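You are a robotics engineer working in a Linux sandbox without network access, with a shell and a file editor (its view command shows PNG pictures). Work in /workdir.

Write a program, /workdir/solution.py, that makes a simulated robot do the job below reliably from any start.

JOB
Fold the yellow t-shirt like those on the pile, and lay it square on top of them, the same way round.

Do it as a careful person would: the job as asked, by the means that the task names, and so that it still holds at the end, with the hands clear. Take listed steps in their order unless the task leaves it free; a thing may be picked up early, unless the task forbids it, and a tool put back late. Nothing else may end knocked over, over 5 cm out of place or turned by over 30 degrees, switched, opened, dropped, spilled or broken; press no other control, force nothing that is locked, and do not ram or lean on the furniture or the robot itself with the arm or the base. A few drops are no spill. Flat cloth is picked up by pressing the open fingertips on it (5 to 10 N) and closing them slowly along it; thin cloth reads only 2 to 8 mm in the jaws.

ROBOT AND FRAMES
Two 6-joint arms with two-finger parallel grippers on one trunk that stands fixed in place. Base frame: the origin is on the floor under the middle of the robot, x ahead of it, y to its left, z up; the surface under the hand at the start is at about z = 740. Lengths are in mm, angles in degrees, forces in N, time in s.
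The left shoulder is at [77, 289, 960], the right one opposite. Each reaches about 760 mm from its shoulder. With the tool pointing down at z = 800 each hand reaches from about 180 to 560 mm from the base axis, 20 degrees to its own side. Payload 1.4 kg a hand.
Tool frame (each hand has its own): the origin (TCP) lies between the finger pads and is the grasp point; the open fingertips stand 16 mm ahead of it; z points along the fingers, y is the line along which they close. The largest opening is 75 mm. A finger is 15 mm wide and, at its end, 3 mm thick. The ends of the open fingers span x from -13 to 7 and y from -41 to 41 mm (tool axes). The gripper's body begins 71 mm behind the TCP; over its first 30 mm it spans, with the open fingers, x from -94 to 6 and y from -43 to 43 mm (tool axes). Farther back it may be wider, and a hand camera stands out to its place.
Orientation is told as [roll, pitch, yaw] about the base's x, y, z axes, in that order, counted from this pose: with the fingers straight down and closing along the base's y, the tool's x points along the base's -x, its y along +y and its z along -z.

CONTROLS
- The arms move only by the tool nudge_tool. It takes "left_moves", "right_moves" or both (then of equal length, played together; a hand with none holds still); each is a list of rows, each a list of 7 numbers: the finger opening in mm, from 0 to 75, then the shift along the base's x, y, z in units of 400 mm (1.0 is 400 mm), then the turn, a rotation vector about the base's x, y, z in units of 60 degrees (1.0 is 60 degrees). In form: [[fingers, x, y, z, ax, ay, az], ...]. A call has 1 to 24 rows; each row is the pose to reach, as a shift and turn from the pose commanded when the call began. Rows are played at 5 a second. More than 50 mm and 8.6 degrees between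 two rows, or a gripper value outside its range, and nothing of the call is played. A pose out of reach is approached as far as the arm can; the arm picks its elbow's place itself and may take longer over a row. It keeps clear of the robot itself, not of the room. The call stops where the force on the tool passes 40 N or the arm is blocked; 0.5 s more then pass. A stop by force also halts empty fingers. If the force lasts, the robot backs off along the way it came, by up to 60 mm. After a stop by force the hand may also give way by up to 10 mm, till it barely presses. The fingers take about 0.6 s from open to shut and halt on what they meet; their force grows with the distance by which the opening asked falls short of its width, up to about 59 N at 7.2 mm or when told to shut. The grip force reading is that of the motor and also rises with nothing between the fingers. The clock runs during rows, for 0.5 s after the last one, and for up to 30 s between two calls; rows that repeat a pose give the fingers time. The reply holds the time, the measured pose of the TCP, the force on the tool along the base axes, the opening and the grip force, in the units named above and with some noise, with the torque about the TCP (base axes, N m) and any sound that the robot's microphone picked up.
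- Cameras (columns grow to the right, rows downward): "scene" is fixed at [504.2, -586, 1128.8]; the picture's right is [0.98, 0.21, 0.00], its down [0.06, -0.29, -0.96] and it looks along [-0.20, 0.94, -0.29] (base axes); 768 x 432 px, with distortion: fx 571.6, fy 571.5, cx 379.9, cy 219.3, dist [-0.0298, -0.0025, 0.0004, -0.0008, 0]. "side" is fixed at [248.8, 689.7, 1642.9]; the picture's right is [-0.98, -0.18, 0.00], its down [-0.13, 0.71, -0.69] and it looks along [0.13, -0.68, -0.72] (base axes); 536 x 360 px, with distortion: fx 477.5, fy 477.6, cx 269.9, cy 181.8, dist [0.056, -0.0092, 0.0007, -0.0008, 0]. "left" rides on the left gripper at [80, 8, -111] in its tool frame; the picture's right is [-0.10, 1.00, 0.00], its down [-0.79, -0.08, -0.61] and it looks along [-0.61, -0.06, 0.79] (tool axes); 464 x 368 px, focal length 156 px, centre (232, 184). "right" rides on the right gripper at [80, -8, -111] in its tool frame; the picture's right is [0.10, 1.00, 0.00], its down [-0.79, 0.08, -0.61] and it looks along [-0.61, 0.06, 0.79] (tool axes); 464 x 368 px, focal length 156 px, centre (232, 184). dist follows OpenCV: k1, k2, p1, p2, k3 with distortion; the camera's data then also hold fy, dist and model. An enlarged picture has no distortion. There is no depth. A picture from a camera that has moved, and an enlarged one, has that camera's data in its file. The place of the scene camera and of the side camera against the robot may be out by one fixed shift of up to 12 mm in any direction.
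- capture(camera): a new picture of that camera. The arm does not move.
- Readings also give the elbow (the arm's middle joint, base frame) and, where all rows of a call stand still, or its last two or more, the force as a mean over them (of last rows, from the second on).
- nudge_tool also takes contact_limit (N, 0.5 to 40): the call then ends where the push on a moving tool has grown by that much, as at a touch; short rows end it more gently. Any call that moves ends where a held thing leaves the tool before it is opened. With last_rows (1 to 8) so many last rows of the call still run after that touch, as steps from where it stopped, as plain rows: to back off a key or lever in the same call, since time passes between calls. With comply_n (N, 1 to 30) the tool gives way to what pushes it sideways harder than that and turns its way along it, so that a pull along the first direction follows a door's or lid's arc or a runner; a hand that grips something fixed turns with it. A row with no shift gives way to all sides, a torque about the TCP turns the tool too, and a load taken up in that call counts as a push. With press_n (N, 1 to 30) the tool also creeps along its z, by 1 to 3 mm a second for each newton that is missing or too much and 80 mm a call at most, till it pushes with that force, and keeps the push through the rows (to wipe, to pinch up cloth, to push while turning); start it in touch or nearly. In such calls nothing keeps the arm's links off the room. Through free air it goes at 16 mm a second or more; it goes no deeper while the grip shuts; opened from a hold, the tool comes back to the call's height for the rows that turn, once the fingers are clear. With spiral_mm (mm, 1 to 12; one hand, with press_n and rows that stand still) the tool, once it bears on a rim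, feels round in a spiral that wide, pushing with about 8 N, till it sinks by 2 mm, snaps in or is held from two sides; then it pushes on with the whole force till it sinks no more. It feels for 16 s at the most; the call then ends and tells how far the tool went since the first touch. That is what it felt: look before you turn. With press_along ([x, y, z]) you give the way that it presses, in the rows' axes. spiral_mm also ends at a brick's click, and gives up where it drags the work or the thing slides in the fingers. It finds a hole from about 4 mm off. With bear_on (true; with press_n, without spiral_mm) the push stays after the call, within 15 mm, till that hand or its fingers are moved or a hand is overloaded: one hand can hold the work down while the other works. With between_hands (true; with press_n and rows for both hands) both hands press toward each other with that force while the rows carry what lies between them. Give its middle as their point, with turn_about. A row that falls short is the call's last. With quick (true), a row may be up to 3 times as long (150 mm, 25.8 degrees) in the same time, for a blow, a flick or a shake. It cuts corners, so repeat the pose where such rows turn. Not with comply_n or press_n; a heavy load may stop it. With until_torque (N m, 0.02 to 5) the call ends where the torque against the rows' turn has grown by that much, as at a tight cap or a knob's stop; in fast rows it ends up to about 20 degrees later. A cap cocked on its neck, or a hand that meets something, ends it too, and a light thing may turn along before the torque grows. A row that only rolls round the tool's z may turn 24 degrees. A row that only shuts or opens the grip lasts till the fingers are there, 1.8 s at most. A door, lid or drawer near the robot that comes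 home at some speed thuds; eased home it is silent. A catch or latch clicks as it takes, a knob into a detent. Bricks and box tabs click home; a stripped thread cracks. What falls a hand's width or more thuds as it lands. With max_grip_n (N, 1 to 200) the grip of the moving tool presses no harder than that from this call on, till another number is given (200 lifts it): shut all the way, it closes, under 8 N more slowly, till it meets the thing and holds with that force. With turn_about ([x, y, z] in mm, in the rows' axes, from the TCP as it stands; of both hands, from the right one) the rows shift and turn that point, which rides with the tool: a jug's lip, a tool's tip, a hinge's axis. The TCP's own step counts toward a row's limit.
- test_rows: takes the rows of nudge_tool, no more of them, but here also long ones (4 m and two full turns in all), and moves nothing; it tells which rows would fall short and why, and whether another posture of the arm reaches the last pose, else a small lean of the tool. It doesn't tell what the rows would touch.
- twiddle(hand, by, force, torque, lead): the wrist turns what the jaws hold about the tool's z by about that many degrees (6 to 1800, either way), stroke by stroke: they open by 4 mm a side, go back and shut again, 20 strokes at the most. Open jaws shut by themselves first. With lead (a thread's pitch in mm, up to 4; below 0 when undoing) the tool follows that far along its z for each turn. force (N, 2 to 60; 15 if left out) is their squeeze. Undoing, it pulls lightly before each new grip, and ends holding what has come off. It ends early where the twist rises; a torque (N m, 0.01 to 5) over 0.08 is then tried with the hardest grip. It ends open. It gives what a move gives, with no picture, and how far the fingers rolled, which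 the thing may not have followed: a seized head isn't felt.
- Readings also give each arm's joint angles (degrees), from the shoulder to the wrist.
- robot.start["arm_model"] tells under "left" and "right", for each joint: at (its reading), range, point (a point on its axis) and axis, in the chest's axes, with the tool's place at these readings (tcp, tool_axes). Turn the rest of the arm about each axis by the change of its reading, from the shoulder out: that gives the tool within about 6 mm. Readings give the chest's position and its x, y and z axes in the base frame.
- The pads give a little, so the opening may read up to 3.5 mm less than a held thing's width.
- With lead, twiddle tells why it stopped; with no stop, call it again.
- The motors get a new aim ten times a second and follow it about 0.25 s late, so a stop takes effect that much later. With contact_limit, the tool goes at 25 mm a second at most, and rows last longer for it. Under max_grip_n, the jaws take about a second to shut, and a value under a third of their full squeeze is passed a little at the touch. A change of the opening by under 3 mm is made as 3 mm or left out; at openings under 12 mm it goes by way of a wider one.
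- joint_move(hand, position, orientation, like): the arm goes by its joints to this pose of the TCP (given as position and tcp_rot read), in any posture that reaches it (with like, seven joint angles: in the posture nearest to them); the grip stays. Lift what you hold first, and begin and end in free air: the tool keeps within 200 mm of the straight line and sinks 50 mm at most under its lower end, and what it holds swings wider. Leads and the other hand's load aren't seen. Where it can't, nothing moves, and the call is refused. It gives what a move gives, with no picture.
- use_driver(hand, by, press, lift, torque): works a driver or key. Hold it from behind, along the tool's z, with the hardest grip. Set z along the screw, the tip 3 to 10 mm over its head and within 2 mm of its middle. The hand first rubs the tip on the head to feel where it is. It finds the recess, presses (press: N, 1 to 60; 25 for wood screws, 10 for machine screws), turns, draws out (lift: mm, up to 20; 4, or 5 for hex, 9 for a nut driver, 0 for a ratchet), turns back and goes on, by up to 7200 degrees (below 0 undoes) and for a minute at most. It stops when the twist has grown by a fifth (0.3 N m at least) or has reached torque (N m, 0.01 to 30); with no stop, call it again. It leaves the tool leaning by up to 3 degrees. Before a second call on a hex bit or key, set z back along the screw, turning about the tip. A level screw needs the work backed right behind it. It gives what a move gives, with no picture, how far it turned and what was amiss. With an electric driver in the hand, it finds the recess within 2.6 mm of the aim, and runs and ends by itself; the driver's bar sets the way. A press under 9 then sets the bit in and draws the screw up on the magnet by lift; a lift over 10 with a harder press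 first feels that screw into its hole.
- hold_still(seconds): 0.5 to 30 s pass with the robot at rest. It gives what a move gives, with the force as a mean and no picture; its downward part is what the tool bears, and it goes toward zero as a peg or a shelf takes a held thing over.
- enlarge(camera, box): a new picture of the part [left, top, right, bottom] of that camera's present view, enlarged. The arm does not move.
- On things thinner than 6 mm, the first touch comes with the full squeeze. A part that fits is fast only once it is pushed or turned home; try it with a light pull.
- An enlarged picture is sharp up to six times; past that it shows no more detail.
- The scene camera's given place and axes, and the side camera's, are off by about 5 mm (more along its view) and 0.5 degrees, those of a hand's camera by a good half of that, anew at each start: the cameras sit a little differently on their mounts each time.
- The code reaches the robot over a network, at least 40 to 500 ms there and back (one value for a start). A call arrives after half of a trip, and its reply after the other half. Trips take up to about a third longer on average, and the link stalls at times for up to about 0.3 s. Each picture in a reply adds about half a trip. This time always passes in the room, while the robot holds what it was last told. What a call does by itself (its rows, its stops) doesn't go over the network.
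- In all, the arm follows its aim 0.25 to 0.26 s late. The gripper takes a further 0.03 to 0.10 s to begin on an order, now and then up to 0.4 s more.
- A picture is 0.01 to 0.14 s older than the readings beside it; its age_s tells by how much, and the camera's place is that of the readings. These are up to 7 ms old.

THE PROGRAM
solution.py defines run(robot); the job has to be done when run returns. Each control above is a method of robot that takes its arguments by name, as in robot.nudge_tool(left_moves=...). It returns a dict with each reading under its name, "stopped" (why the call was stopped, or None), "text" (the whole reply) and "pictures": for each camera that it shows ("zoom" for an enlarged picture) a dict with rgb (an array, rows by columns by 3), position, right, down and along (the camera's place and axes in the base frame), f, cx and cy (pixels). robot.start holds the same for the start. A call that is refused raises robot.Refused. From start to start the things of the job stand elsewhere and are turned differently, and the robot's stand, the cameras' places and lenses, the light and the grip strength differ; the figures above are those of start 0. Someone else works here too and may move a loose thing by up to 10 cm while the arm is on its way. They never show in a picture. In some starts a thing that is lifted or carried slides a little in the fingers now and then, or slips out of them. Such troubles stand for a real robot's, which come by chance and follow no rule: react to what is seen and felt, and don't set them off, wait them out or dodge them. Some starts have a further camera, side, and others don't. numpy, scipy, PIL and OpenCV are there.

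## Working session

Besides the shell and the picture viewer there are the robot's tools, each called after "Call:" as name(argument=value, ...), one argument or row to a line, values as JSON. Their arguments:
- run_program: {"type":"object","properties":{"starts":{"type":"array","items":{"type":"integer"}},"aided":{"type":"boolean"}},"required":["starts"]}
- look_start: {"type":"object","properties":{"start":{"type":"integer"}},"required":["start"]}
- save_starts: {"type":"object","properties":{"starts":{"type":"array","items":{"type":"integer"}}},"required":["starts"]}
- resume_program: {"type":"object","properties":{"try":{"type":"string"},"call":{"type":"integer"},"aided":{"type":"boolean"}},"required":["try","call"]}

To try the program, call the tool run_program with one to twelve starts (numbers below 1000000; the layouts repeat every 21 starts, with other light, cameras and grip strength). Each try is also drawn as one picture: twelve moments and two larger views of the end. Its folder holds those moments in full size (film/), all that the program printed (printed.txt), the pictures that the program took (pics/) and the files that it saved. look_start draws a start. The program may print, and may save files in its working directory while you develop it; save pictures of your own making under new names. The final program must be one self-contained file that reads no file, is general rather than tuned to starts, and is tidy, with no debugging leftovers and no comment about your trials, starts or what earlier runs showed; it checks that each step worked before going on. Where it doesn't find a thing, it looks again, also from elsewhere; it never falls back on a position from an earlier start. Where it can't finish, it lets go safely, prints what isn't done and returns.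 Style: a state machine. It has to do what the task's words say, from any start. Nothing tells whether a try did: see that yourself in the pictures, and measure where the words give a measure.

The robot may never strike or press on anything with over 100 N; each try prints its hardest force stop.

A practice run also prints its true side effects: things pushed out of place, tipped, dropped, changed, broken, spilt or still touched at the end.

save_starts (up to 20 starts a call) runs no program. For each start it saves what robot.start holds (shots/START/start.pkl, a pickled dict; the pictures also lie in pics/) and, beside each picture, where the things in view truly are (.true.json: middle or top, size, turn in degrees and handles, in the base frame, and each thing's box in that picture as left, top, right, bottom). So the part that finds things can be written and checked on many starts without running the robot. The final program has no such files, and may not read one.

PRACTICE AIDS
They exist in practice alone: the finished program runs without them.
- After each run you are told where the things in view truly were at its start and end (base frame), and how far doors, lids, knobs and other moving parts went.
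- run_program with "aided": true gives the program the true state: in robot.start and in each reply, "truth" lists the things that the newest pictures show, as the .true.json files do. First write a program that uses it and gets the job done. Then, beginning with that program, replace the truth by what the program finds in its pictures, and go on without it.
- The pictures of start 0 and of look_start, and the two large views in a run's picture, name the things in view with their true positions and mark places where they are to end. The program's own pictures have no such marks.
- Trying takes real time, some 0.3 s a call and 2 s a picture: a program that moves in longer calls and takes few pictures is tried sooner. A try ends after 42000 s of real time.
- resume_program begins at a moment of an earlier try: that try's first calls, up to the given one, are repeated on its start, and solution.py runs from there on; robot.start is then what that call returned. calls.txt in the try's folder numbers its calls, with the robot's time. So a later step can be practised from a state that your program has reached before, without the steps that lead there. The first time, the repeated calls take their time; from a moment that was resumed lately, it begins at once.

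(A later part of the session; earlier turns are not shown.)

```bash
cd /workdir; cat dev/core.py
```

```text
"""Folds the yellow t-shirt like those on the pile and lays it square on top of them.

Both hands lift the open shirt by its middle and lay it down halved, print up. The pile is drawn to where both hands
reach it. The halved shirt is lifted by one side, laid on the pile in thirds and patted smooth. Last, the pile is pushed
back to where it stood. Lengths are in mm, angles in degrees and forces in N, all in the base frame.
"""
from collections import Counter
from contextlib import suppress
from dataclasses import dataclass, replace
from itertools import chain, islice, permutations, takewhile

import cv2
import numpy as np
from scipy import ndimage
from scipy.linalg import block_diag
from scipy.spatial.transform import Rotation

HANDS = ("left", "right")
TABLE = 740.0
UP = np.array([0.0, 0.0, 1.0])
SIDE = {"left": 1, "right": -1}


# ---------------------------------------------------------------- geometry

def axes(heading):
    """Unit vectors along a heading and to its left."""
    c, s = np.cos(np.radians(heading)), np.sin(np.radians(heading))
    return np.array([c, s]), np.array([-s, c])


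def heading_of(d):
    return float(np.degrees(np.arctan2(d[1], d[0])))


def wrap(angle):
    return (angle + 180.0) % 360.0 - 180.0


def above(xy, height):
    return np.array([xy[0], xy[1], TABLE + height])


def from_rpy(rpy):
    return Rotation.from_euler("xyz", rpy, degrees=True).as_matrix() @ np.diag([-1.0, 1.0, -1.0])


def to_rpy(rot):
    return Rotation.from_matrix(rot @ np.diag([-1.0, 1.0, -1.0])).as_euler("xyz", degrees=True)


def facing(yaw, forward=0.0):
    """Tool pointing down, turned by yaw, with the fingers leaning forward."""
    return from_rpy([0.0, -forward, yaw])


def leaned(rot, toward, angle):
    """The tool tilted so that its fingers lean toward a level direction."""
    axis = np.cross(-UP, [toward[0], toward[1], 0.0]) / np.hypot(toward[0], toward[1])
    return Rotation.from_rotvec(axis * angle, degrees=True).as_matrix() @ rot


def turn_between(a, b):
    return Rotation.from_matrix(b @ a.T).as_rotvec(degrees=True)


def blend(a, b, t):
    return Rotation.from_rotvec(turn_between(a, b) * t, degrees=True).as_matrix() @ a


@dataclass(frozen=True)
class Frame:
    """A place and a heading on the table."""
    origin: np.ndarray
    heading: float

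    def at(self, ahead, left):
        u, v = axes(self.heading)
        return self.origin + np.multiply.outer(ahead, u) + np.multiply.outer(left, v)

    def local(self, xy):
        return (np.asarray(xy)[..., :2] - self.origin) @ np.array(axes(self.heading)).T

    def shifted(self, ahead=0.0, left=0.0):
        return Frame(self.at(ahead, left), self.heading)

    def toward(self, other, t):
        return Frame(self.origin + (other.origin - self.origin) * t,
                     self.heading + wrap(other.heading - self.heading) * t)

    def near(self, other, distance, angle):
        return np.linalg.norm(other.origin - self.origin) < distance and abs(wrap(other.heading - self.heading)) < angle


# -------------------------------------------------------------- kinematics

SHOULDER = {"left": np.array([60.0, 300.0, 960.0]), "right": np.array([60.0, -300.0, 960.0])}
UPPER_ARM, FOREARM, WRIST, ELBOW_OFFSET = 264.0, 252.2, 74.0, 13.75
TIP_AHEAD = 16.0
ROLL_LIMIT = 118.0
LEAST_BEND = 32.0  # a straighter elbow turns friction into large force readings
WRIST_TO_TIP = np.array([44.0, 0.0, 166.3 + TIP_AHEAD])
JOINT_LAG = np.array([0.35, 1.3, 1.05, 1.0, 0.87, 0.9])           # degrees, from friction
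JOINT_STIFFNESS = np.array([80.0, 80.0, 60.0, 12.0, 12.0, 12.0])  # N m / rad
JOINT_SAG = np.array([0.0, 0.19, 0.27, 0.0, 0.0, 1.8])            # degrees for each mm a degree lowers the hand
HAND_WEIGHT_AT = np.array([-35.0, 0.0, -125.0])
CROSSBAR = np.array([[-80.0, -430.0, 805.0], [162.0, 430.0, 862.0]])
TOOL_BALLS = np.array(
    [[0, 25, -16, 12], [0, -25, -16, 12], [88, 0, -137, 22], [45, 0, -136, 12],
     [-44, 0, -146, 34], [-44, 0, -186, 34], [-25, 22, -66, 20], [-25, -22, -66, 20]]
    + [[x, y, -102, 19] for x in (-78, -44, -10) for y in (-27, 27)], float)


def slope(azimuth, elevation):
    a, e = np.radians([azimuth, elevation])
    return np.array([np.cos(a) * np.cos(e), np.sin(a) * np.cos(e), np.sin(e)])


def joints_for(hand, tip, rot):
    """Joint angles that put the fingertips there; a pose too far off overstretches the elbow."""
    wrist = tip - rot @ WRIST_TO_TIP - SHOULDER[hand]
    azimuth, z = heading_of(wrist), rot[:, 2]
    out = slope(azimuth, 0)
    sway = np.degrees(np.arcsin(np.clip(z @ slope(azimuth + 90, 0), -1, 1)))
    down = heading_of([z @ out, -z[2]])
    r, h = (wrist - WRIST * slope(azimuth, -down)) @ np.array([out, UP]).T - [20.0, 0.0]
    cos_bend = (r * r + h * h - UPPER_ARM ** 2 - FOREARM ** 2) / (2 * UPPER_ARM * FOREARM)
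    bend = np.arccos(np.clip(cos_bend, -1, 1)) - 2 * max(cos_bend - 1, 0)
    shoulder = 90 - heading_of([r, h]) - heading_of([UPPER_ARM + FOREARM * np.cos(bend), FOREARM * np.sin(bend)])
    elbow = np.degrees(bend) + ELBOW_OFFSET
    front = slope(azimuth, 90 - down)
    roll = heading_of([-rot[:, 0] @ front, -rot[:, 0] @ np.cross(front, z)])
    return np.array([azimuth, shoulder, elbow, down + 90 - shoulder - elbow, sway, roll])


def links(hand, q):
    """Elbow, end of the forearm, wrist, fingertips and the tool's axes at these joint angles."""
    down = q[1] + q[2] + q[3] - 90
    elbow = SHOULDER[hand] + 20 * slope(q[0], 0) + UPPER_ARM * slope(q[0], 90 - q[1])
    fore = elbow + FOREARM * slope(q[0], 90 - q[1] - q[2] + ELBOW_OFFSET)
    wrist = fore + WRIST * slope(q[0], -down)
    sway, roll = np.radians(q[4:])
    front = slope(q[0], 90 - down)
    z = slope(q[0], -down) * np.cos(sway) + slope(q[0] + 90, 0) * np.sin(sway)
    x = -front * np.cos(roll) - np.cross(front, z) * np.sin(roll)
    rot = np.column_stack([x, np.cross(z, x), z])
    return elbow, fore, wrist, wrist + rot @ WRIST_TO_TIP, rot


def joint_margins(hand, tip, rot):
    """Degrees left to each joint limit and to a stretched elbow."""
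    q = joints_for(hand, tip, rot)
    return np.array([118 - q[1], q[1] + 88, q[2] - ELBOW_OFFSET - LEAST_BEND, 175 - q[2],
                     88 - abs(q[3]), 88 - abs(q[4]), ROLL_LIMIT - abs(q[5])])


def joint_room(hand, tip, rot):
    return joint_margins(hand, tip, rot).min()


def body_balls(hand, tip, rot):
    """Balls (x, y, z, radius) that cover the hand and the forearm."""
    q = joints_for(hand, tip, rot)
    elbow, fore, wrist = links(hand, q)[:3]
    arm = [wrist + 45 * slope(q[0], 180 - q[1] - q[2] - q[3]), (wrist + fore) / 2]
    arm += [elbow + (fore - elbow) * t for t in np.linspace(0, 1, 5)]
    return np.vstack([np.column_stack([tip + TOOL_BALLS[:, :3] @ rot.T, TOOL_BALLS[:, 3]]),
                      np.column_stack([arm, [36, 36, 55, 52, 45, 38, 36]])])


def crossbar_gap(balls):
    outside = np.maximum(np.maximum(CROSSBAR[0] - balls[:, :3], balls[:, :3] - CROSSBAR[1]), 0)
    return (np.linalg.norm(outside, axis=1) - balls[:, 3]).min()


def arms_gap(a, b):
    return (np.linalg.norm(a[:, None, :3] - b[None, :, :3], axis=2) - a[:, None, 3] - b[None, :, 3]).min()


def in_reach(hand, tip, rot, room=5.0):
    """The orientation, rolled back and leaned away from the shoulder as little as it takes to reach the place."""
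    limit = ROLL_LIMIT - room - 1
    for angle in range(0, 72, 2):
        tilted = leaned(rot, tip - SHOULDER[hand], angle)
        for _ in range(3):
            roll = joints_for(hand, tip, tilted)[5]
            if abs(roll) <= limit:
                break
            tilted = tilted @ Rotation.from_euler("z", roll - np.clip(roll, -limit, limit), degrees=True).as_matrix()
        if joint_room(hand, tip, tilted) >= room:
            return tilted
    return rot


def joint_effects(hand, q, point=np.zeros(3)):
    """Turn and shift of a point on the tool (tool axes, from the fingertips) for a degree at each joint."""
    (tip, rot), *moved = (links(hand, q + step)[3:] for step in 0.01 * np.eye(7, 6, -1))
    return np.array([np.r_[turn_between(rot, r), t - tip + (r - rot) @ point] for t, r in moved]).T / 0.01


def give_for(hand, q, force):
    """Joint offsets that make the soft arm put this force on the fingertips."""
    return np.degrees(np.degrees(force @ joint_effects(hand, q)[3:]) / 1000 / JOINT_STIFFNESS)


def reading_error(hand, tip, rot, point=np.zeros(3)):
    """Turn and shift of a point on the tool from where it is read: for each joint's offset, and by the arm's weight."""
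    q, true_at = joints_for(hand, tip, rot), joints_for(hand, above([400, SIDE[hand] * 300], 60), facing(0))
    effects, zeroed = joint_effects(hand, q, point), joint_effects(hand, true_at) * (np.arange(6) > 2)[:, None]
    load = joint_effects(hand, true_at, HAND_WEIGHT_AT)[5] - joint_effects(hand, q, HAND_WEIGHT_AT)[5]
    return effects - zeroed, effects @ (JOINT_SAG * load)


# -------------------------------------------------------------------- arms

@dataclass(frozen=True)
class Pose:
    """Where the fingertips are to be, their opening and their push on what lies below."""
    tip: np.ndarray
    rot: np.ndarray
    gap: float
    push: float = 0.0

    def toward(self, other, t):
        return Pose(self.tip + (other.tip - self.tip) * t, blend(self.rot, other.rot, t),
                    self.gap + (other.gap - self.gap) * t, self.push + (other.push - self.push) * t)

    def same_as(self, other):
        return np.allclose(self.tip, other.tip, atol=1) and np.allclose(self.rot, other.rot, atol=0.01)


class Halted(Exception):
    """A move did not run to its end."""


class Arms:
    """Plays paths of fingertip poses, leading each joint by what friction holds it back."""

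    def __init__(self, robot):
        self.robot, self.reading = robot, robot.start
        self.pose, self.sent, self.lead, self.adrift = {}, {}, {}, []
        self.offsets = {hand: np.zeros(6) for hand in HANDS}
        for hand in HANDS:
            self.adopt(hand, min(self.opening(hand), 75.0))

    def read(self, hand, gap=0.0):
        rot = from_rpy(self.reading[hand + "_tcp_rot"])
        return Pose(np.array(self.reading[hand + "_position"]) + TIP_AHEAD * rot[:, 2], rot, gap)

    def corrected(self, hand, pose, sign=1):
        """The true pose for a reading; with sign -1, the reading for a true pose."""
        effects, sag = reading_error(hand, pose.tip, pose.rot)
        turn, shift = np.split(sign * (effects @ self.offsets[hand] + sag), 2)
        return replace(pose, tip=pose.tip + shift, rot=Rotation.from_rotvec(turn, degrees=True).as_matrix() @ pose.rot)

    def tip(self, hand):
        return self.corrected(hand, self.read(hand)).tip

    def opening(self, hand):
        return self.reading[hand + "_finger_gap"]

    def adopt(self, hand, gap):
        self.sent[hand] = self.read(hand, gap)
        self.pose[hand] = self.corrected(hand, self.sent[hand])
        self.lead[hand] = np.zeros(6)

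    def change(self, hand, shift=(0, 0, 0), **fields):
        return replace(self.pose[hand], **{"tip": self.pose[hand].tip + shift, **fields})

    def move(self, paths, step=40.0, turn=6.5, hold=0):
        """paths: for each hand a pose or a list of poses; the hands pass them together."""
        paths = {h: p if isinstance(p, list) else [p] for h, p in paths.items()}
        rows = []
        for goals in zip(*paths.values()):
            legs = {h: (self.pose[h], goal) for h, goal in zip(paths, goals)}
            count = self.row_count(legs, step, turn)
            for k in range(1, count + 1):
                aims = {h: self.aim(h, a.toward(b, k / count)) for h, (a, b) in legs.items()}
                jumps = {h: ((rows[-1] if rows else self.sent)[h], aims[h]) for h in aims}
                parts = self.row_count(jumps, 49.0, 8.5)
                rows += [{h: a.toward(b, j / parts) for h, (a, b) in jumps.items()} for j in range(1, parts + 1)]
        rows += rows[-1:] * hold
        for first in range(0, len(rows), 24):
            self.play(rows[first:first + 24])

    @staticmethod
    def row_count(legs, step, turn):
        return int(max(1, *(np.ceil(max(np.linalg.norm(tcp(b) - tcp(a)) / step,
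                                        np.linalg.norm(turn_between(a.rot, b.rot)) / turn))
                            for a, b in legs.values())))

    def aim(self, hand, pose):
        """The command that brings the hand to this pose from the one before."""
        readings = (self.corrected(hand, p, -1) for p in (self.pose[hand], pose))
        before, q = (joints_for(hand, p.tip, in_reach(hand, p.tip, p.rot, 1.5)) for p in readings)
        self.lead[hand] = np.clip(self.lead[hand] + (q - before) / 0.25, -1, 1)
        self.pose[hand] = pose
        q = q + self.lead[hand] * JOINT_LAG + give_for(hand, q, -pose.push * UP)
        q[2] = max(q[2], ELBOW_OFFSET + 14)
        return Pose(*links(hand, q)[3:], pose.gap)

    def play(self, rows):
        moves = {h + "_moves": [[float(x) for x in (row[h].gap, *(tcp(row[h]) - tcp(self.sent[h])) / 400,
                                                    *turn_between(self.sent[h].rot, row[h].rot) / 60)]
                                for row in rows] for h in rows[0]}
        self.reading = self.robot.nudge_tool(**moves)
        self.sent.update(rows[-1])
        self.check(rows[0])

    def check(self, moved):
        """A stop puts the commands of both hands near their readings; a pose out of reach, of those that moved."""
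        if self.reading["stopped"] or "out of reach" in self.reading["text"]:
            for hand in HANDS if self.reading["stopped"] else moved:
                self.adopt(hand, self.sent[hand].gap)
            self.adrift = list(HANDS)
            raise Halted(self.reading["stopped"] or "a pose was out of reach")

    def anchor(self):
        """Rows are relative, so a halt leaves the commands a little unsure; an absolute move settles them."""
        while self.adrift:
            hand = self.adrift.pop()
            with suppress(self.robot.Refused):
                self.reading = self.robot.joint_move(hand=hand, position=tcp(self.sent[hand]).tolist(),
                                                     orientation=to_rpy(self.sent[hand].rot).tolist(),
                                                     like=list(self.reading[hand + "_joint angles"]))
                self.check([hand])


def tcp(pose):
    return pose.tip - TIP_AHEAD * pose.rot[:, 2]
```

```bash
cd /workdir; cat dev/plan.py
```

```text
# ------------------------------------------------------------ hand postures

class Unfinished(Exception):
    """The job cannot go on."""


def usable(hand, pose):
    """Whether the hand can take this pose well clear of its joint limits and of the trunk."""
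    return joint_room(hand, pose.tip, pose.rot) >= 5 and crossbar_gap(body_balls(hand, pose.tip, pose.rot)) > 33


def crowding(poses):
    """How much too near the hands are to a joint limit, to the trunk or to each other; 0 if they are clear."""
    balls = [body_balls(h, p.tip, p.rot) for h, p in poses.items()]
    margins = [joint_room(h, p.tip, p.rot) + 5 for h, p in poses.items()] + [crossbar_gap(b) - 20 for b in balls]
    return -np.minimum(margins + [arms_gap(*balls) - 22], 0).sum()


def reaching(hand, tip, rot, gap, push=0.0):
    return Pose(tip, in_reach(hand, tip, rot), gap, push)


def raised(hand, pose, height):
    return reaching(hand, pose.tip + height * UP, pose.rot, pose.gap)


def level(hand, tip, yaw, gap, forward=0.0):
    """The reachable pose nearest to this yaw and lean that has both fingertips equally low."""
    options = [(turn, more) for turn in range(-48, 49, 4) for more in range(0, 45, 4)]
    for turn, more in sorted(options, key=lambda o: 2 * o[0] ** 2 + o[1] ** 2):
        if joint_room(hand, tip, facing(yaw + turn, forward + more)) >= 4:
            return Pose(tip, facing(yaw + turn, forward + more), gap)
    raise Unfinished("the cloth is out of reach")


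def overlooking(hand, xy, swing=0.0):
    """A pose from which the hand's camera looks down on a place."""
    yaw = heading_of(xy - SHOULDER[hand][:2]) + swing
    return reaching(hand, above(xy - 25 * axes(yaw)[0], 260), facing(yaw), 75.0)


# ------------------------------------------------------- pushing the pile

PUSH_SIDES = 0.0, 90.0, 180.0, 270.0, 315.0  # directions from the pile's heading
PUSH_HEIGHT = 10.0
PUSH_LEAN = 4.0  # trailing fingertips may brush the table without wedging
PILE_CORNERS = PILE_HALF * np.array([[1, 1], [1, -1], [-1, -1], [-1, 1]])


@dataclass(frozen=True)
class Push:
    """A push square to one side of the pile, or astride a corner, which takes it along an arc."""
    start: Frame
    direction: float
    chord: float
    turn: float

    def frame(self, t):
        way = axes(self.start.heading + self.direction + self.turn * t / 2)[0]
        part = t * np.sinc(self.turn * t / 360) / np.sinc(self.turn / 360)
        return Frame(self.start.origin + way * self.chord * part, self.start.heading + self.turn * t)

    def pose(self, t, back=0.0):
        """The straight edges of the right hand's fingers against both shirts of the pile; None if out of reach."""
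        side = Frame(self.frame(t).origin, self.frame(t).heading + self.direction)
        corners = side.local(self.frame(t).at(*PILE_CORNERS.T))
        ahead, left = corners[corners[:, 0].argmin()]
        if self.direction % 90:
            place = side.at(ahead + 30 - back, left)
        else:
            place = side.at(ahead - 7 - back, np.clip(-100 * self.turn / self.chord, -35, 35))
        poses = (Pose(above(place, PUSH_HEIGHT + back / 6), facing(side.heading + 180, lean), 75.0)
                 for lean in (PUSH_LEAN, 7) + (11, 15) * (back > 0))
        return next((pose for pose in poses if usable("right", pose)), None)

    def path(self, bounds, steps):
        """Poses from before the touch to after it; None if out of reach, or if the pile would leave its bounds."""
        if np.any([self.frame(t).at(*PILE_CORNERS.T) < bounds for t in (0.35, 0.7, 1)]):
            return None
        stations = [(0, 56 if self.direction % 90 else 40)] + [(t, 0) for t in np.linspace(0, 1, steps + 1)] + [(1, 22)]
        poses = list(takewhile(bool, (self.pose(t, back) for t, back in stations)))
        return poses if len(poses) == len(stations) else None


def shortest(direction, turn):
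    """The shortest push that turns the pile so far without the fingers slipping."""
    return np.maximum(20, np.abs(np.radians(turn)) * np.where(direction % 90 > 0, 160, 115))


def how_far(distance, turn):
    """A distance and a turn as one figure, in which a centimetre counts as much as five degrees."""
    return np.hypot(distance / 10, turn / 5)


def push_pairs(start, goal, within):
    """Ways that end so near the goal after one or two pushes, the best first."""
    side1, side2, turn1, chord1, short = (g.ravel() for g in np.meshgrid(
        PUSH_SIDES, PUSH_SIDES, np.arange(-80, 81, 8.0), np.r_[0.0, 20:330:10], [0, -6, 6, -11, 11, -20, 20]))
    single = (side1 == 0) & (turn1 == 0) & (chord1 == 0)
    turn2 = wrap(goal.heading - start.heading) - turn1 - short
    rest = goal.origin - start.origin - (axes(start.heading + side1 + turn1 / 2)[0] * chord1).T
    way2 = axes(start.heading + turn1 + side2 + turn2 / 2)[0].T
    chord2 = np.maximum((rest * way2).sum(1), shortest(side2, turn2))
    miss = how_far(np.linalg.norm(rest - way2 * chord2[:, None], axis=1), short)
    cost = miss + 1.5 * ~single + (chord1 + chord2) / 200
    possible = (miss < within) & (single | (chord1 >= shortest(side1, turn1))) & (np.abs(turn2) <= 80)
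    for i in np.flatnonzero(possible)[np.argsort(cost[possible])]:
        first = Push(start, side1[i], chord1[i], turn1[i])
        last = Push(first.frame(1), side2[i], chord2[i], turn2[i])
        yield [last] if single[i] else [first, last]


def bounds_for(pile, home):
    """The least x and y for the pile's corners, which keep it clear of the trunk and on the table."""
    return np.array([min(185, home.at(*PILE_CORNERS.T)[:, 0].min() - 15),
                     min(-470, home.origin[1] - 175, pile.at(*PILE_CORNERS.T)[:, 1].min())])


def push_home(pile, home, within, spare=0.0):
    """The first push of the best way that the hand can make, with reach to spare for the second, and its path.

    The way ends a little short of the pile's home, because too far is hard to mend.
    """
    bounds, possible = bounds_for(pile, home), {}
    for first, *others in islice(push_pairs(pile, home.toward(FOLDING_PLACE, 0.04), within), 6000):
        key = first.direction, first.chord, first.turn
        if key not in possible:
            possible[key] = first.path(bounds, 2)
        others += [replace(push, start=Frame(push.start.origin + [spare, 0], push.start.heading)) for push in others]
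        if possible[key] and all(push.path(bounds, 2) for push in others) and (path := first.path(bounds, 8)):
            return first, path
    return None


def push_round(pile, home):
    """A push after which two more take the pile home, or else the one that brings it nearest, and its path."""
    def remaining(push):
        end = push.frame(1)
        return how_far(np.linalg.norm(home.origin - end.origin), wrap(home.heading - end.heading))

    pushes = [Push(pile, side, chord, turn) for side in PUSH_SIDES for chord in (45, 70, 90, 140, 200)
              for turn in range(-64, 65, 8) if chord >= shortest(side, turn)]
    paths = ((push, push.path(bounds_for(pile, home), 8)) for push in sorted(pushes, key=remaining))
    options = list(islice(((push, path) for push, path in paths if path), 30))
    leading_home = ((push, path) for push, path in options if push_home(push.frame(1), home, 1.8))
    return next(chain(leading_home, options), None)


# ------------------------------------------------------------------ folding

HALVING_PLACE = Frame(np.array([428.0, 243.0]), -52.0)   # where the fold line is laid, collar ahead
FOLDING_PLACE = Frame(np.array([443.0, -189.0]), -70.0)  # where both hands reach all of the pile
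PILE_TOP = 42.0
HALVING_GRIP = 145.0
PINCHES = (7, 75, 0), (8, 32, 14), (9, 36, 22)  # push, widest opening and shift away from the edge, for each attempt
INWARD = {"left": 0.0, "right": 16.0}
DIP = {"left": 15.0, "right": 0.0}  # an outstretched hand lies flatter, so the cloth leaves it above its fingertips
GRIP_MIDDLE, GRIP_SPREAD, SIDE_GRIP = -24.0, 68.0, -88.0
APART = {"left": 36.0, "right": 15.0}
MOST_ROLL = 52.0
TWIST = 3.5  # makes up for the collar end, which spreads to the right when it is let go
# The hands' way over the pile as (ahead, left, height, lean): down to the left spreads the shirt's left side on it,
# down to the right folds the front over that.
LAY_DOWN = (11, -35, 346, 25), (11, -88, 335, 25), (11, 5, 248, 23), (7, 98, 162, 22)
FOLD_OVER = (6, 71, 151, 18), (5, 8, 99, 15), (4, -45, 44, 15), (3, -81, 12, 15)
LIFT_OFF = (5, -40, 90, 15), (8, -5, 200, 20), (11, -15, 300, 25)
# Places on the pile as (ahead, left); with each crease goes the yaw that sets the fingers astride it.
CREASES = ((0, -25), 140), ((35, -48), 140), ((-33, -42), 140), ((15, 45), 90)
PATS = (-5, 5), (20, -25), (60, -52), (-10, -62), (-63, -50), (-67, 52), (0, 55), (67, 52), (25, -10)
UNDER_WRIST = 13.0  # the lean at which dragging fingertips cannot wedge


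def middle_grips(shirt):
    """Where the open shirt is pinched: on its fold line, near either side."""
    return {h: level(h, above(shirt.at(0, SIDE[h] * HALVING_GRIP), 2), shirt.heading + 90, 40.0, INWARD[h] * 1.4)
            for h in HANDS}


def side_grips(halved):
    """Where the halved shirt is pinched: at either end of the line that becomes its right edge."""
    tips = {h: above(halved.at(GRIP_MIDDLE - SIDE[h] * GRIP_SPREAD, SIDE_GRIP), 4) for h in HANDS}
    return {h: level(h, tips[h], halved.heading + yaw, 56.0, APART[h]) for h, yaw in zip(HANDS, (0, 180))}


def astride(line, spread, height, lean, outstretched, inward=1.0):
    """Both hands on the fold line of the open shirt, closed, leaning toward its collar."""
    return {h: reaching(h, above(line.at(0, SIDE[h] * spread), height - DIP[h] * outstretched),
                        leaned(facing(line.heading + 90, INWARD[h] * inward), axes(line.heading)[0], lean), 0.0)
            for h in HANDS}


def face_to_face(line, spread, height, lean):
    """Both hands along a line, the left one behind; it rolls about the line for reach, which leaves the cloth flat."""
    def pose(hand, angle):
        rot = leaned(facing(line.heading + 90 - SIDE[hand] * 90, APART[hand]), axes(line.heading)[1], angle)
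        return above(line.at(-SIDE[hand] * spread, 0), height), rot

    rolls = (angle for angle in np.arange(lean, MOST_ROLL, 3) if joint_room("left", *pose("left", angle)) > 5)
    return {h: reaching(h, *pose(h, angle), 0.0) for h, angle in zip(HANDS, (next(rolls, MOST_ROLL), lean))}


def halving(shirt, spread):
    """Lifts the shirt by its middle, turns it and sets it down backward, so that the hem ends under the collar."""
    top = HALVING_PLACE.shifted(270)
    lift = [(shirt, height, 0, 0) for height in (40, 130, 245)]
    swing = [(shirt.toward(top, t), 248, 15 * t, t) for t in (0.25, 0.5, 0.75, 1)]
    lay = [(HALVING_PLACE.shifted(ahead), height, lean, ahead / 230, ahead / 230)
           for ahead, height, lean in ((230, 205, 22), (120, 110, 22), (30, 35, 14), (0, 12, 8))]
    return [[astride(line, spread, *posture) for line, *posture in leg] for leg in (lift, swing, lay)]


def hoisting(line, spread):
    """Lifts the halved shirt by its right side till it hangs free."""
    return [face_to_face(line.shifted(0, left), spread, height, lean)
            for left, height, lean in ((12, 40, 0), (37, 130, 5), (47, 230, 12), (52, 355, 25))]


def bringing(line, pile, spread):
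    """Takes the hanging shirt over the pile."""
    ahead, left, height, lean = LAY_DOWN[0]
    start, over = line.shifted(0, 52), pile.shifted(GRIP_MIDDLE + ahead, left)
    return [face_to_face(start.toward(over, t), spread, PILE_TOP + height, lean) for t in (0.15, 0.5, 0.8)]


def over_pile(pile, spread, stations):
    """Both hands at stations that are given in the pile's frame."""
    heading = pile.heading + TWIST
    return [face_to_face(Frame(pile.at(GRIP_MIDDLE + ahead, left), heading), spread, PILE_TOP + height, lean)
            for ahead, left, height, lean in stations]


def touching(pile, spot, yaw, gaps):
    """Fingertips that come straight down on the folded shirt, go through these openings there and rise again."""
    stations = [(height, push, gaps[0]) for height, push in ((65, 0), (25, 0), (8, 0), (7, 4), (7, 4))]
    stations += [(7, 3.5, gap) for gap in gaps[1:]] + [(25, 0, gaps[-1]), (65, 0, gaps[-1])]
    return [replace(level("right", above(pile.at(*spot), PILE_TOP + height), pile.heading + yaw, gap, 8), push=push)
            for height, push, gap in stations]


def smoothing(pile):
    """Opens the fingers astride the creases that folding leaves, then pats the shirt from its middle outward."""
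    stretches = [pose for spot, yaw in CREASES for pose in touching(pile, spot, yaw, (52, 59, 65, 72, 72, 72))]
    return stretches + [pose for spot in PATS for pose in touching(pile, spot, 90, (45, 45))]


def drawing(start, goal):
    """Open fingertips in the middle of the pile's top."""
    turn = wrap(goal.heading - start.heading)
    tips = {t: above(start.toward(goal, t).origin, PILE_TOP) for t in np.linspace(0, 1, 7)}
    return [{"right": level("right", tip, turn * (t - 0.5), 75.0, UNDER_WRIST)} for t, tip in tips.items()]


def turning(start, goal):
    """Closed fingertips far apart on the pile's top."""
    def pose(hand, t):
        line = Frame(start.toward(goal, t).origin, 90 + wrap(goal.heading - start.heading) * (t - 0.5))
        tip = above(line.at(SIDE[hand] * 76, 0), PILE_TOP)
        rot = facing(heading_of(tip - SHOULDER[hand]), UNDER_WRIST)
        return reaching(hand, tip, leaned(rot, line.origin - tip[:2], 12), 0.0)

    return [{h: pose(h, t) for h in HANDS} for t in np.linspace(0, 1, 7)]


def sliding(pile):
    """The hands' paths for the next move of the bare pile toward the folding place, and where it takes the pile."""
    distance = np.linalg.norm(pile.origin - FOLDING_PLACE.origin)
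    if distance < 50:
        return by_hand(turning(pile, FOLDING_PLACE)), FOLDING_PLACE
    most = np.degrees(distance / 200)
    goal = Frame(FOLDING_PLACE.origin, pile.heading + np.clip(wrap(FOLDING_PLACE.heading - pile.heading), -most, most))
    return by_hand(drawing(pile, goal)), goal


# ---------------------------------------------------------- ways in free air

def route(hand, start, goal, height):
    """Up to the height, across by the joints and down to the goal."""
    ends = [raised(hand, p, max(TABLE + height - p.tip[2], 0)) for p in (start, goal)]
    first, last = (joints_for(hand, p.tip, p.rot) for p in ends)
    return [Pose(*links(hand, first + (last - first) * t)[3:], start.gap + (goal.gap - start.gap) * t)
            for t in np.linspace(0, 1, 7)] + [goal]


def ways(poses, goals, height):
    """Ways for the hands to their goals, the plainest first: together or in turn, low or higher."""
    for lift in (0, 60, 120):
        routes = {h: route(h, poses[h], goal, height + lift) for h, goal in goals.items()}
        yield [routes]
        for order in permutations(routes):
            yield [{h: routes[h]} for h in order]


def best_way(poses, goals, height):
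    """The plainest way that is free, or else the least crowded one."""
    best = np.inf, None
    for way in ways(poses, goals, height):
        now, cost = dict(poses), 0.0
        for routes in way:
            for station in zip(*routes.values()):
                now.update(zip(routes, station))
                cost += crowding(now)
        if cost == 0:
            return way
        best = min(best, (cost, way), key=lambda option: option[0])
    return best[1]


def by_hand(stations):
    return {h: [station[h] for station in stations] for h in stations[0]}
```

```bash
cd /workdir; cat dev/see.py; cat runs/082_start105003/calls.txt | sed -n 55,80p; cat dev/truth_082.txt
```

```text
# ------------------------------------------------------------------ shapes

class Pattern:
    """A flat shape's outline and printed dots in its own frame (ahead = toward the collar)."""

    def __init__(self, name, half_outline, dots, height, enough, fit_to=("outline", "dots"), firm=(np.inf, np.inf)):
        self.name, self.enough, self.fit_to = name, enough, fit_to
        half = np.array(half_outline, float)
        self.outline = np.vstack([half, half[::-1] * [1, -1]])
        self.dots, self.height, self.firm = np.array(dots, float), height, firm
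        self.radius = np.linalg.norm(half, axis=1).max()

    def to_outline(self, points):
        """Distance to the outline, negative inside."""
        sides = np.roll(self.outline, -1, 0) - self.outline
        rel = points[:, None] - self.outline
        along = np.clip((rel * sides).sum(-1) / np.maximum((sides * sides).sum(-1), 1e-9), 0, 1)
        distance = np.linalg.norm(rel - along[..., None] * sides, axis=-1).min(1)
        spans = (rel[..., 1] > 0) != (rel[..., 1] > sides[:, 1])
        ahead = (rel[..., 0] * sides[:, 1] - rel[..., 1] * sides[:, 0]) * sides[:, 1] < 0
        return np.where((spans & ahead).sum(1) % 2, -distance, distance)

    def to_dots(self, points):
        return (np.linalg.norm(points[:, None] - self.dots[:, :2], axis=-1) - self.dots[:, 2]).min(1)

    def distance(self, points):
        """Distance to the yellow part, negative inside."""
        distances = {"outline": self.to_outline(points), "dots": -self.to_dots(points)}
        return np.max([distances[part] for part in self.fit_to], axis=0)

    def expected(self, points):
        """+1 where the shape is yellow, below 0 on its dots and just outside it."""
        outside = self.to_outline(points)
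        dots = self.to_dots(points)
        return np.where(dots < 0, -4.0, np.where(outside < 0, 1.0 + 2 * (dots < 12), -1.0 * (outside < 30)))

    def covers(self, frame, places):
        """Which of a grid of places lie under or right beside the shape."""
        return self.to_outline(frame.local(places).reshape(-1, 2)).reshape(places.shape[:-1]) < 12

    def keeps_shape(self, points):
        """Which points lie in the part that does not crumple."""
        return np.all(np.abs(points) < self.firm, axis=1)


FOLD_AT = 222.0
SHIRT_EDGE = np.array([[0, 166.3], [262, 165.3], [247, 203.7], [336, 260], [391, 165.7], [432, 64.6],
                       [442, 55.6], [431.5, 31], [428.3, 0]])
SHIRT_DOTS = np.array([[279.7, 24.2, 33.3], [305.7, -23.6, 23.7], [258.4, -32.8, 15.0], [331.6, 15.4, 11.7]])
HALF_LENGTH = (442 - FOLD_AT) / 2
HALVED_EDGE = np.vstack([[FOLD_AT, 166], [262, 166], [300, 215], [345, 215], SHIRT_EDGE[4:]])
PILE_HALF = np.array([114.5, 94.5])
PILE_EDGE = [[-116, 0], [-113, 70], [-101, 88], [84, 91], [95, 61], [105, 51], [97, 27], [94, 0]]
STACK_EDGE = [[-115, 0], [-115, 70], [-108, 92], [88, 92], [100, 61], [109, 52], [102, 27], [99, 0]]
FLAT = Pattern("shirt", SHIRT_EDGE - [FOLD_AT, 0], SHIRT_DOTS - [FOLD_AT, 0, 0], 3.0, 0.8)
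HALVED = Pattern("halved shirt", HALVED_EDGE - [FOLD_AT + HALF_LENGTH, 0], SHIRT_DOTS - [FOLD_AT + HALF_LENGTH, 0, 0],
                 12.0, 0.5, firm=[150, 115])
PILE = Pattern("pile", PILE_EDGE, SHIRT_DOTS - [332.5, -1.5, 0], 33.0, 0.8)
STACK = Pattern("pile", STACK_EDGE, HALVED.dots, 55.0, 0.35, fit_to=["outline"])
PRINT = Pattern("print", STACK_EDGE, HALVED.dots, 66.0, 0.5, fit_to=["dots"])


# ------------------------------------------------------------------ vision

class View:
    """A hand camera's picture, sorted into yellow cloth, the robot's dark parts and the rest."""

    def __init__(self, hand, picture, pose):
        self.hand, self.position = hand, np.array(picture["position"], float)
        joints, self.sag = reading_error(hand, pose.tip, pose.rot, (self.position - pose.tip) @ pose.rot)
        self.effects = np.hstack([joints, block_diag(pose.rot, pose.rot)])
        self.axes = np.column_stack([picture["right"], picture["down"], picture["along"]])
        self.focal, self.centre = picture["f"], np.array([picture["cx"], picture["cy"]]) - 0.5
        rgb = cv2.GaussianBlur(np.asarray(picture["rgb"], np.float32), (0, 0), 0.7)
        red, green, blue = np.moveaxis(rgb, -1, 0)
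        tint, light = np.minimum(red, 1.2 * green) - blue, rgb.max(-1)
        core = ndimage.binary_opening((tint > 0.42 * light + 6) & (green > 0.62 * red))
        high, low = ndimage.maximum_filter(tint * core, 7), np.minimum(ndimage.minimum_filter(tint, 7), 0)
        self.tint = (tint - low) / np.maximum(high - low, 1) * ndimage.binary_dilation(core, iterations=3)
        self.yellow = core | (self.tint > 0.5)
        usual = np.median(light[core]) if core.any() else 120.0
        self.dark = ndimage.binary_dilation((light < 0.45 * usual) & ~self.yellow, iterations=2)
        self.edges, self.outward = self.border()

    def camera(self, error):
        """Place and axes of the camera, given its turn and shift from the reading."""
        turn, shift = np.split(error + self.sag, 2)
        return self.position + shift, Rotation.from_rotvec(turn, degrees=True).as_matrix() @ self.axes

    def ground(self, camera, pixels, height):
        position, turn = camera
        rays = np.column_stack([(pixels - self.centre) / self.focal, np.ones(len(pixels))]) @ turn.T
        return position[:2] + rays[:, :2] * (TABLE + height - position[2]) / np.minimum(rays[:, 2:], -0.05)

    def evidence(self, camera, xy, height):
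        """For a grid of places: +1 where the picture shows yellow, -1 where it does not, 0 where it cannot tell."""
        position, turn = camera
        local = (np.dstack([xy, np.full(xy.shape[:2], TABLE + height)]) - position) @ turn
        pixels = np.clip(self.centre + self.focal * local[..., :2] / np.maximum(local[..., 2:], 1e-3), -9, 9999)
        picture = np.where(self.yellow, 1, np.where(self.dark, 0, -1)).astype(np.float32)
        return cv2.remap(picture, pixels.astype(np.float32), None, cv2.INTER_LINEAR)

    def border(self):
        """Pixels, to a fraction, where the cloth ends on something other than the robot, and the way out of it."""
        points, slopes = [], [ndimage.gaussian_filter(self.tint, 1.0, order) for order in ((0, 1), (1, 0))]
        for down, right in ((1, 0), (0, 1)):
            rows, cols = np.nonzero(np.diff(self.yellow, axis=right))
            a, b = self.tint[rows, cols], self.tint[rows + down, cols + right]
            good = ((a > 0.5) != (b > 0.5)) & ~self.dark[rows, cols] & ~self.dark[rows + down, cols + right]
            rows, cols, part = rows[good], cols[good], (0.5 - a[good]) / (b - a)[good]
            points.append(np.column_stack([cols + part * right, rows + part * down] + [-s[rows, cols] for s in slopes]))
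        return np.hsplit(np.vstack(points), 2)

    def places(self, pattern, x, pixels):
        """Pixels in the pattern's frame; x holds that frame, the camera's turn and shift, and the edges' blur."""
        return Frame(x[:2], x[2]).local(self.ground(self.camera(x[3:9]), pixels, pattern.height))

    def edges_near(self, pattern, x, gate):
        local = self.places(pattern, x, self.edges)
        close = np.flatnonzero((np.abs(pattern.distance(local)) < gate) & pattern.keeps_shape(local))
        return close[::len(close) // 250 + 1]

    def misfit(self, pattern, x, gate):
        """For each edge point near the pattern: its weighted miss in pixels, and how that changes with x."""
        close = self.edges_near(pattern, x, gate)
        pixels, outward = self.edges[close], self.outward[close]
        miss, *beside = (pattern.distance(self.places(pattern, x, pixels + d)) for d in ([0, 0], [0.3, 0], [0, 0.3]))
        rise = (np.array(beside) - miss).T / 0.3
        per_pixel = np.maximum(np.linalg.norm(rise, axis=1), 0.7)
        alike = (rise * outward).sum(1) > 0.6 * per_pixel * np.linalg.norm(outward, axis=1)
        weight = 0.6 * alike / np.sqrt(1 + (miss / np.maximum(gate / 5, 0.5 * per_pixel)) ** 2)
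        slopes = [(pattern.distance(self.places(pattern, x + d, pixels)) - miss) / 0.02 for d in 0.02 * np.eye(9, 10)]
        return (np.array([miss - x[9] * per_pixel, *slopes, -per_pixel]) * weight / per_pixel).T

    def agreement(self, pattern, x):
        misses = pattern.distance(self.places(pattern, x, self.edges[self.edges_near(pattern, x, 25)]))
        return np.mean(np.abs(misses) < 5) if len(misses) > 60 else 0.0


def grid(first, second):
    return np.dstack(np.meshgrid(first, second, indexing="ij"))


class Eyes:
    """Finds the shapes in the hand cameras' pictures and learns how far each arm is off its readings."""

    CELL = 6.0
    TABLE_GRID = grid(np.arange(0, 1000, CELL), np.arange(-850, 750, CELL))
    USUAL_ERRORS = [0.35, 0.35, 0.35, 2, 2, 2, 0.3, 0.3, 0.1, 2.3, 2.3, 2]  # joints, turn and shift of the camera

    def __init__(self):
        self.errors, self.certainty = np.zeros((2, 12)), np.diag(1 / np.tile(self.USUAL_ERRORS, 2))

    def camera(self, view):
        return view.camera(view.effects @ self.errors[HANDS.index(view.hand)])

    def search(self, views, pattern, guess=None, covered=None):
        """The pose at which the pattern suits any one of the pictures best, and how well (1 at most)."""
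        reach = np.ceil((pattern.radius + 30) / self.CELL)
        cells = grid(*2 * [np.arange(-reach, reach + 1) * self.CELL])
        maps = [v.evidence(self.camera(v), self.TABLE_GRID, pattern.height) for v in views]
        if covered is not None:
            maps = [np.where(covered(self.TABLE_GRID), np.minimum(m, 0), m) for m in maps]
        best = None, -1.0
        for heading in np.arange(-180, 180, 8) if guess is None else guess.heading + np.arange(-48, 49, 4):
            stencil = pattern.expected(Frame(np.zeros(2), heading).local(cells).reshape(-1, 2))
            stencil = (stencil / np.abs(stencil).sum()).reshape(cells.shape[:2]).astype(np.float32)
            for evidence in maps:
                scores = cv2.filter2D(evidence, -1, stencil, borderType=cv2.BORDER_CONSTANT)
                if scores.max() > best[1]:
                    best = Frame(self.TABLE_GRID.reshape(-1, 2)[scores.argmax()], float(heading)), scores.max()
        return best

    def fit(self, views, pattern, frame):
        """Fits the pattern to the cloth's edges; returns its pose and the best picture's share of edges that agree."""
        own = np.tile([0.3, 0.3, 0.3, 1.5, 1.5, 1 + pattern.height / 6, 0.4], len(views))
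        prior = block_diag(np.eye(3) / 100, self.certainty, np.diag(1 / own))
        x = start = np.r_[frame.origin, frame.heading, self.errors.ravel(), 0 * own]
        maps = np.zeros((len(views), 10, len(x)))
        for i, view in enumerate(views):
            maps[i, :3, :3] = np.eye(3)
            maps[i, 3:9, 3:27] = np.kron(np.eye(2)[HANDS.index(view.hand)], view.effects)
            maps[i, 3:, 27 + 7 * i:34 + 7 * i] = np.eye(7)
        for gate in (40, 35, 30, 25, 18, 12, 8, 8):
            misfits = [view.misfit(pattern, m @ x, gate) for view, m in zip(views, maps)]
            slopes = np.vstack([prior] + [misfit[:, 1:] @ m for misfit, m in zip(misfits, maps)])
            misses = np.concatenate([prior @ (x - start)] + [misfit[:, 0] for misfit in misfits])
            x = x - np.linalg.lstsq(slopes, misses, rcond=None)[0]
        agreement = max(view.agreement(pattern, m @ x) for view, m in zip(views, maps))
        if pattern is FLAT and agreement > pattern.enough:
            spread = np.linalg.inv(slopes.T @ slopes)[3:27, 3:27]
            self.errors, self.certainty = x[3:27].reshape(2, 12), np.linalg.cholesky(np.linalg.inv(spread)).T
        return Frame(x[:2], wrap(x[2])), agreement

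    def overhang(self, view, frame):
        """How far yellow cloth stands out beyond a pile that lies at this frame."""
        cells = grid(*2 * [np.arange(-200.0, 201.0, 2.0)])
        yellow = view.evidence(self.camera(view), frame.at(cells[..., 0], cells[..., 1]), STACK.height) > 0
        return (np.abs(cells) - PILE_HALF).max(-1)[ndimage.binary_opening(yellow, iterations=2)].max(initial=-99)
55 121.9 s nudge_tool
56 125.5 s nudge_tool
57 129.4 s nudge_tool
58 133.9 s nudge_tool
59 138.3 s nudge_tool
60 139.3 s nudge_tool
61 140.8 s nudge_tool
62 145.3 s nudge_tool
63 159.0 s nudge_tool
64 160.4 s nudge_tool
65 164.2 s nudge_tool
66 171.7 s nudge_tool
67 177.1 s nudge_tool
68 182.4 s nudge_tool
69 187.8 s nudge_tool
70 193.2 s nudge_tool
71 198.3 s nudge_tool
72 199.1 s nudge_tool
73 200.6 s nudge_tool
74 204.8 s nudge_tool
75 205.6 s joint_move
76 206.4 s joint_move
77 213.8 s nudge_tool
78 219.3 s nudge_tool
79 224.7 s nudge_tool
80 230.1 s nudge_tool
105000 437 -394 792 548 -353 450 -395 -71 450 -389 -73
105001 454 -446 792 564 -409 467 -440 -75 468 -436 -79
105002 320 -357 792 424 -314 333 -353 -69 341 -347 -74
105003 424 -202 753 484 -311 532 -41 -119 533 -37 -120
105004 355 -292 793 452 -235 361 -292 -57 366 -290 -64
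105005 542 -361 794 654 -377 554 -365 -106 554 -369 -108
105006 310 -340 792 417 -315 323 -345 -83 328 -338 -87
105007 429 -318 792 529 -370 431 -315 -118 429 -307 -120
105011 556 -278 793 662 -237 555 -282 -68 556 -284 -70
105012 443 -296 793 551 -336 447 -302 -107 445 -298 -110
105013 385 -440 792 483 -494 387 -442 -119 386 -435 -122
105015 476 -473 794 579 -457 483 -468 -79 485 -461 -80
```

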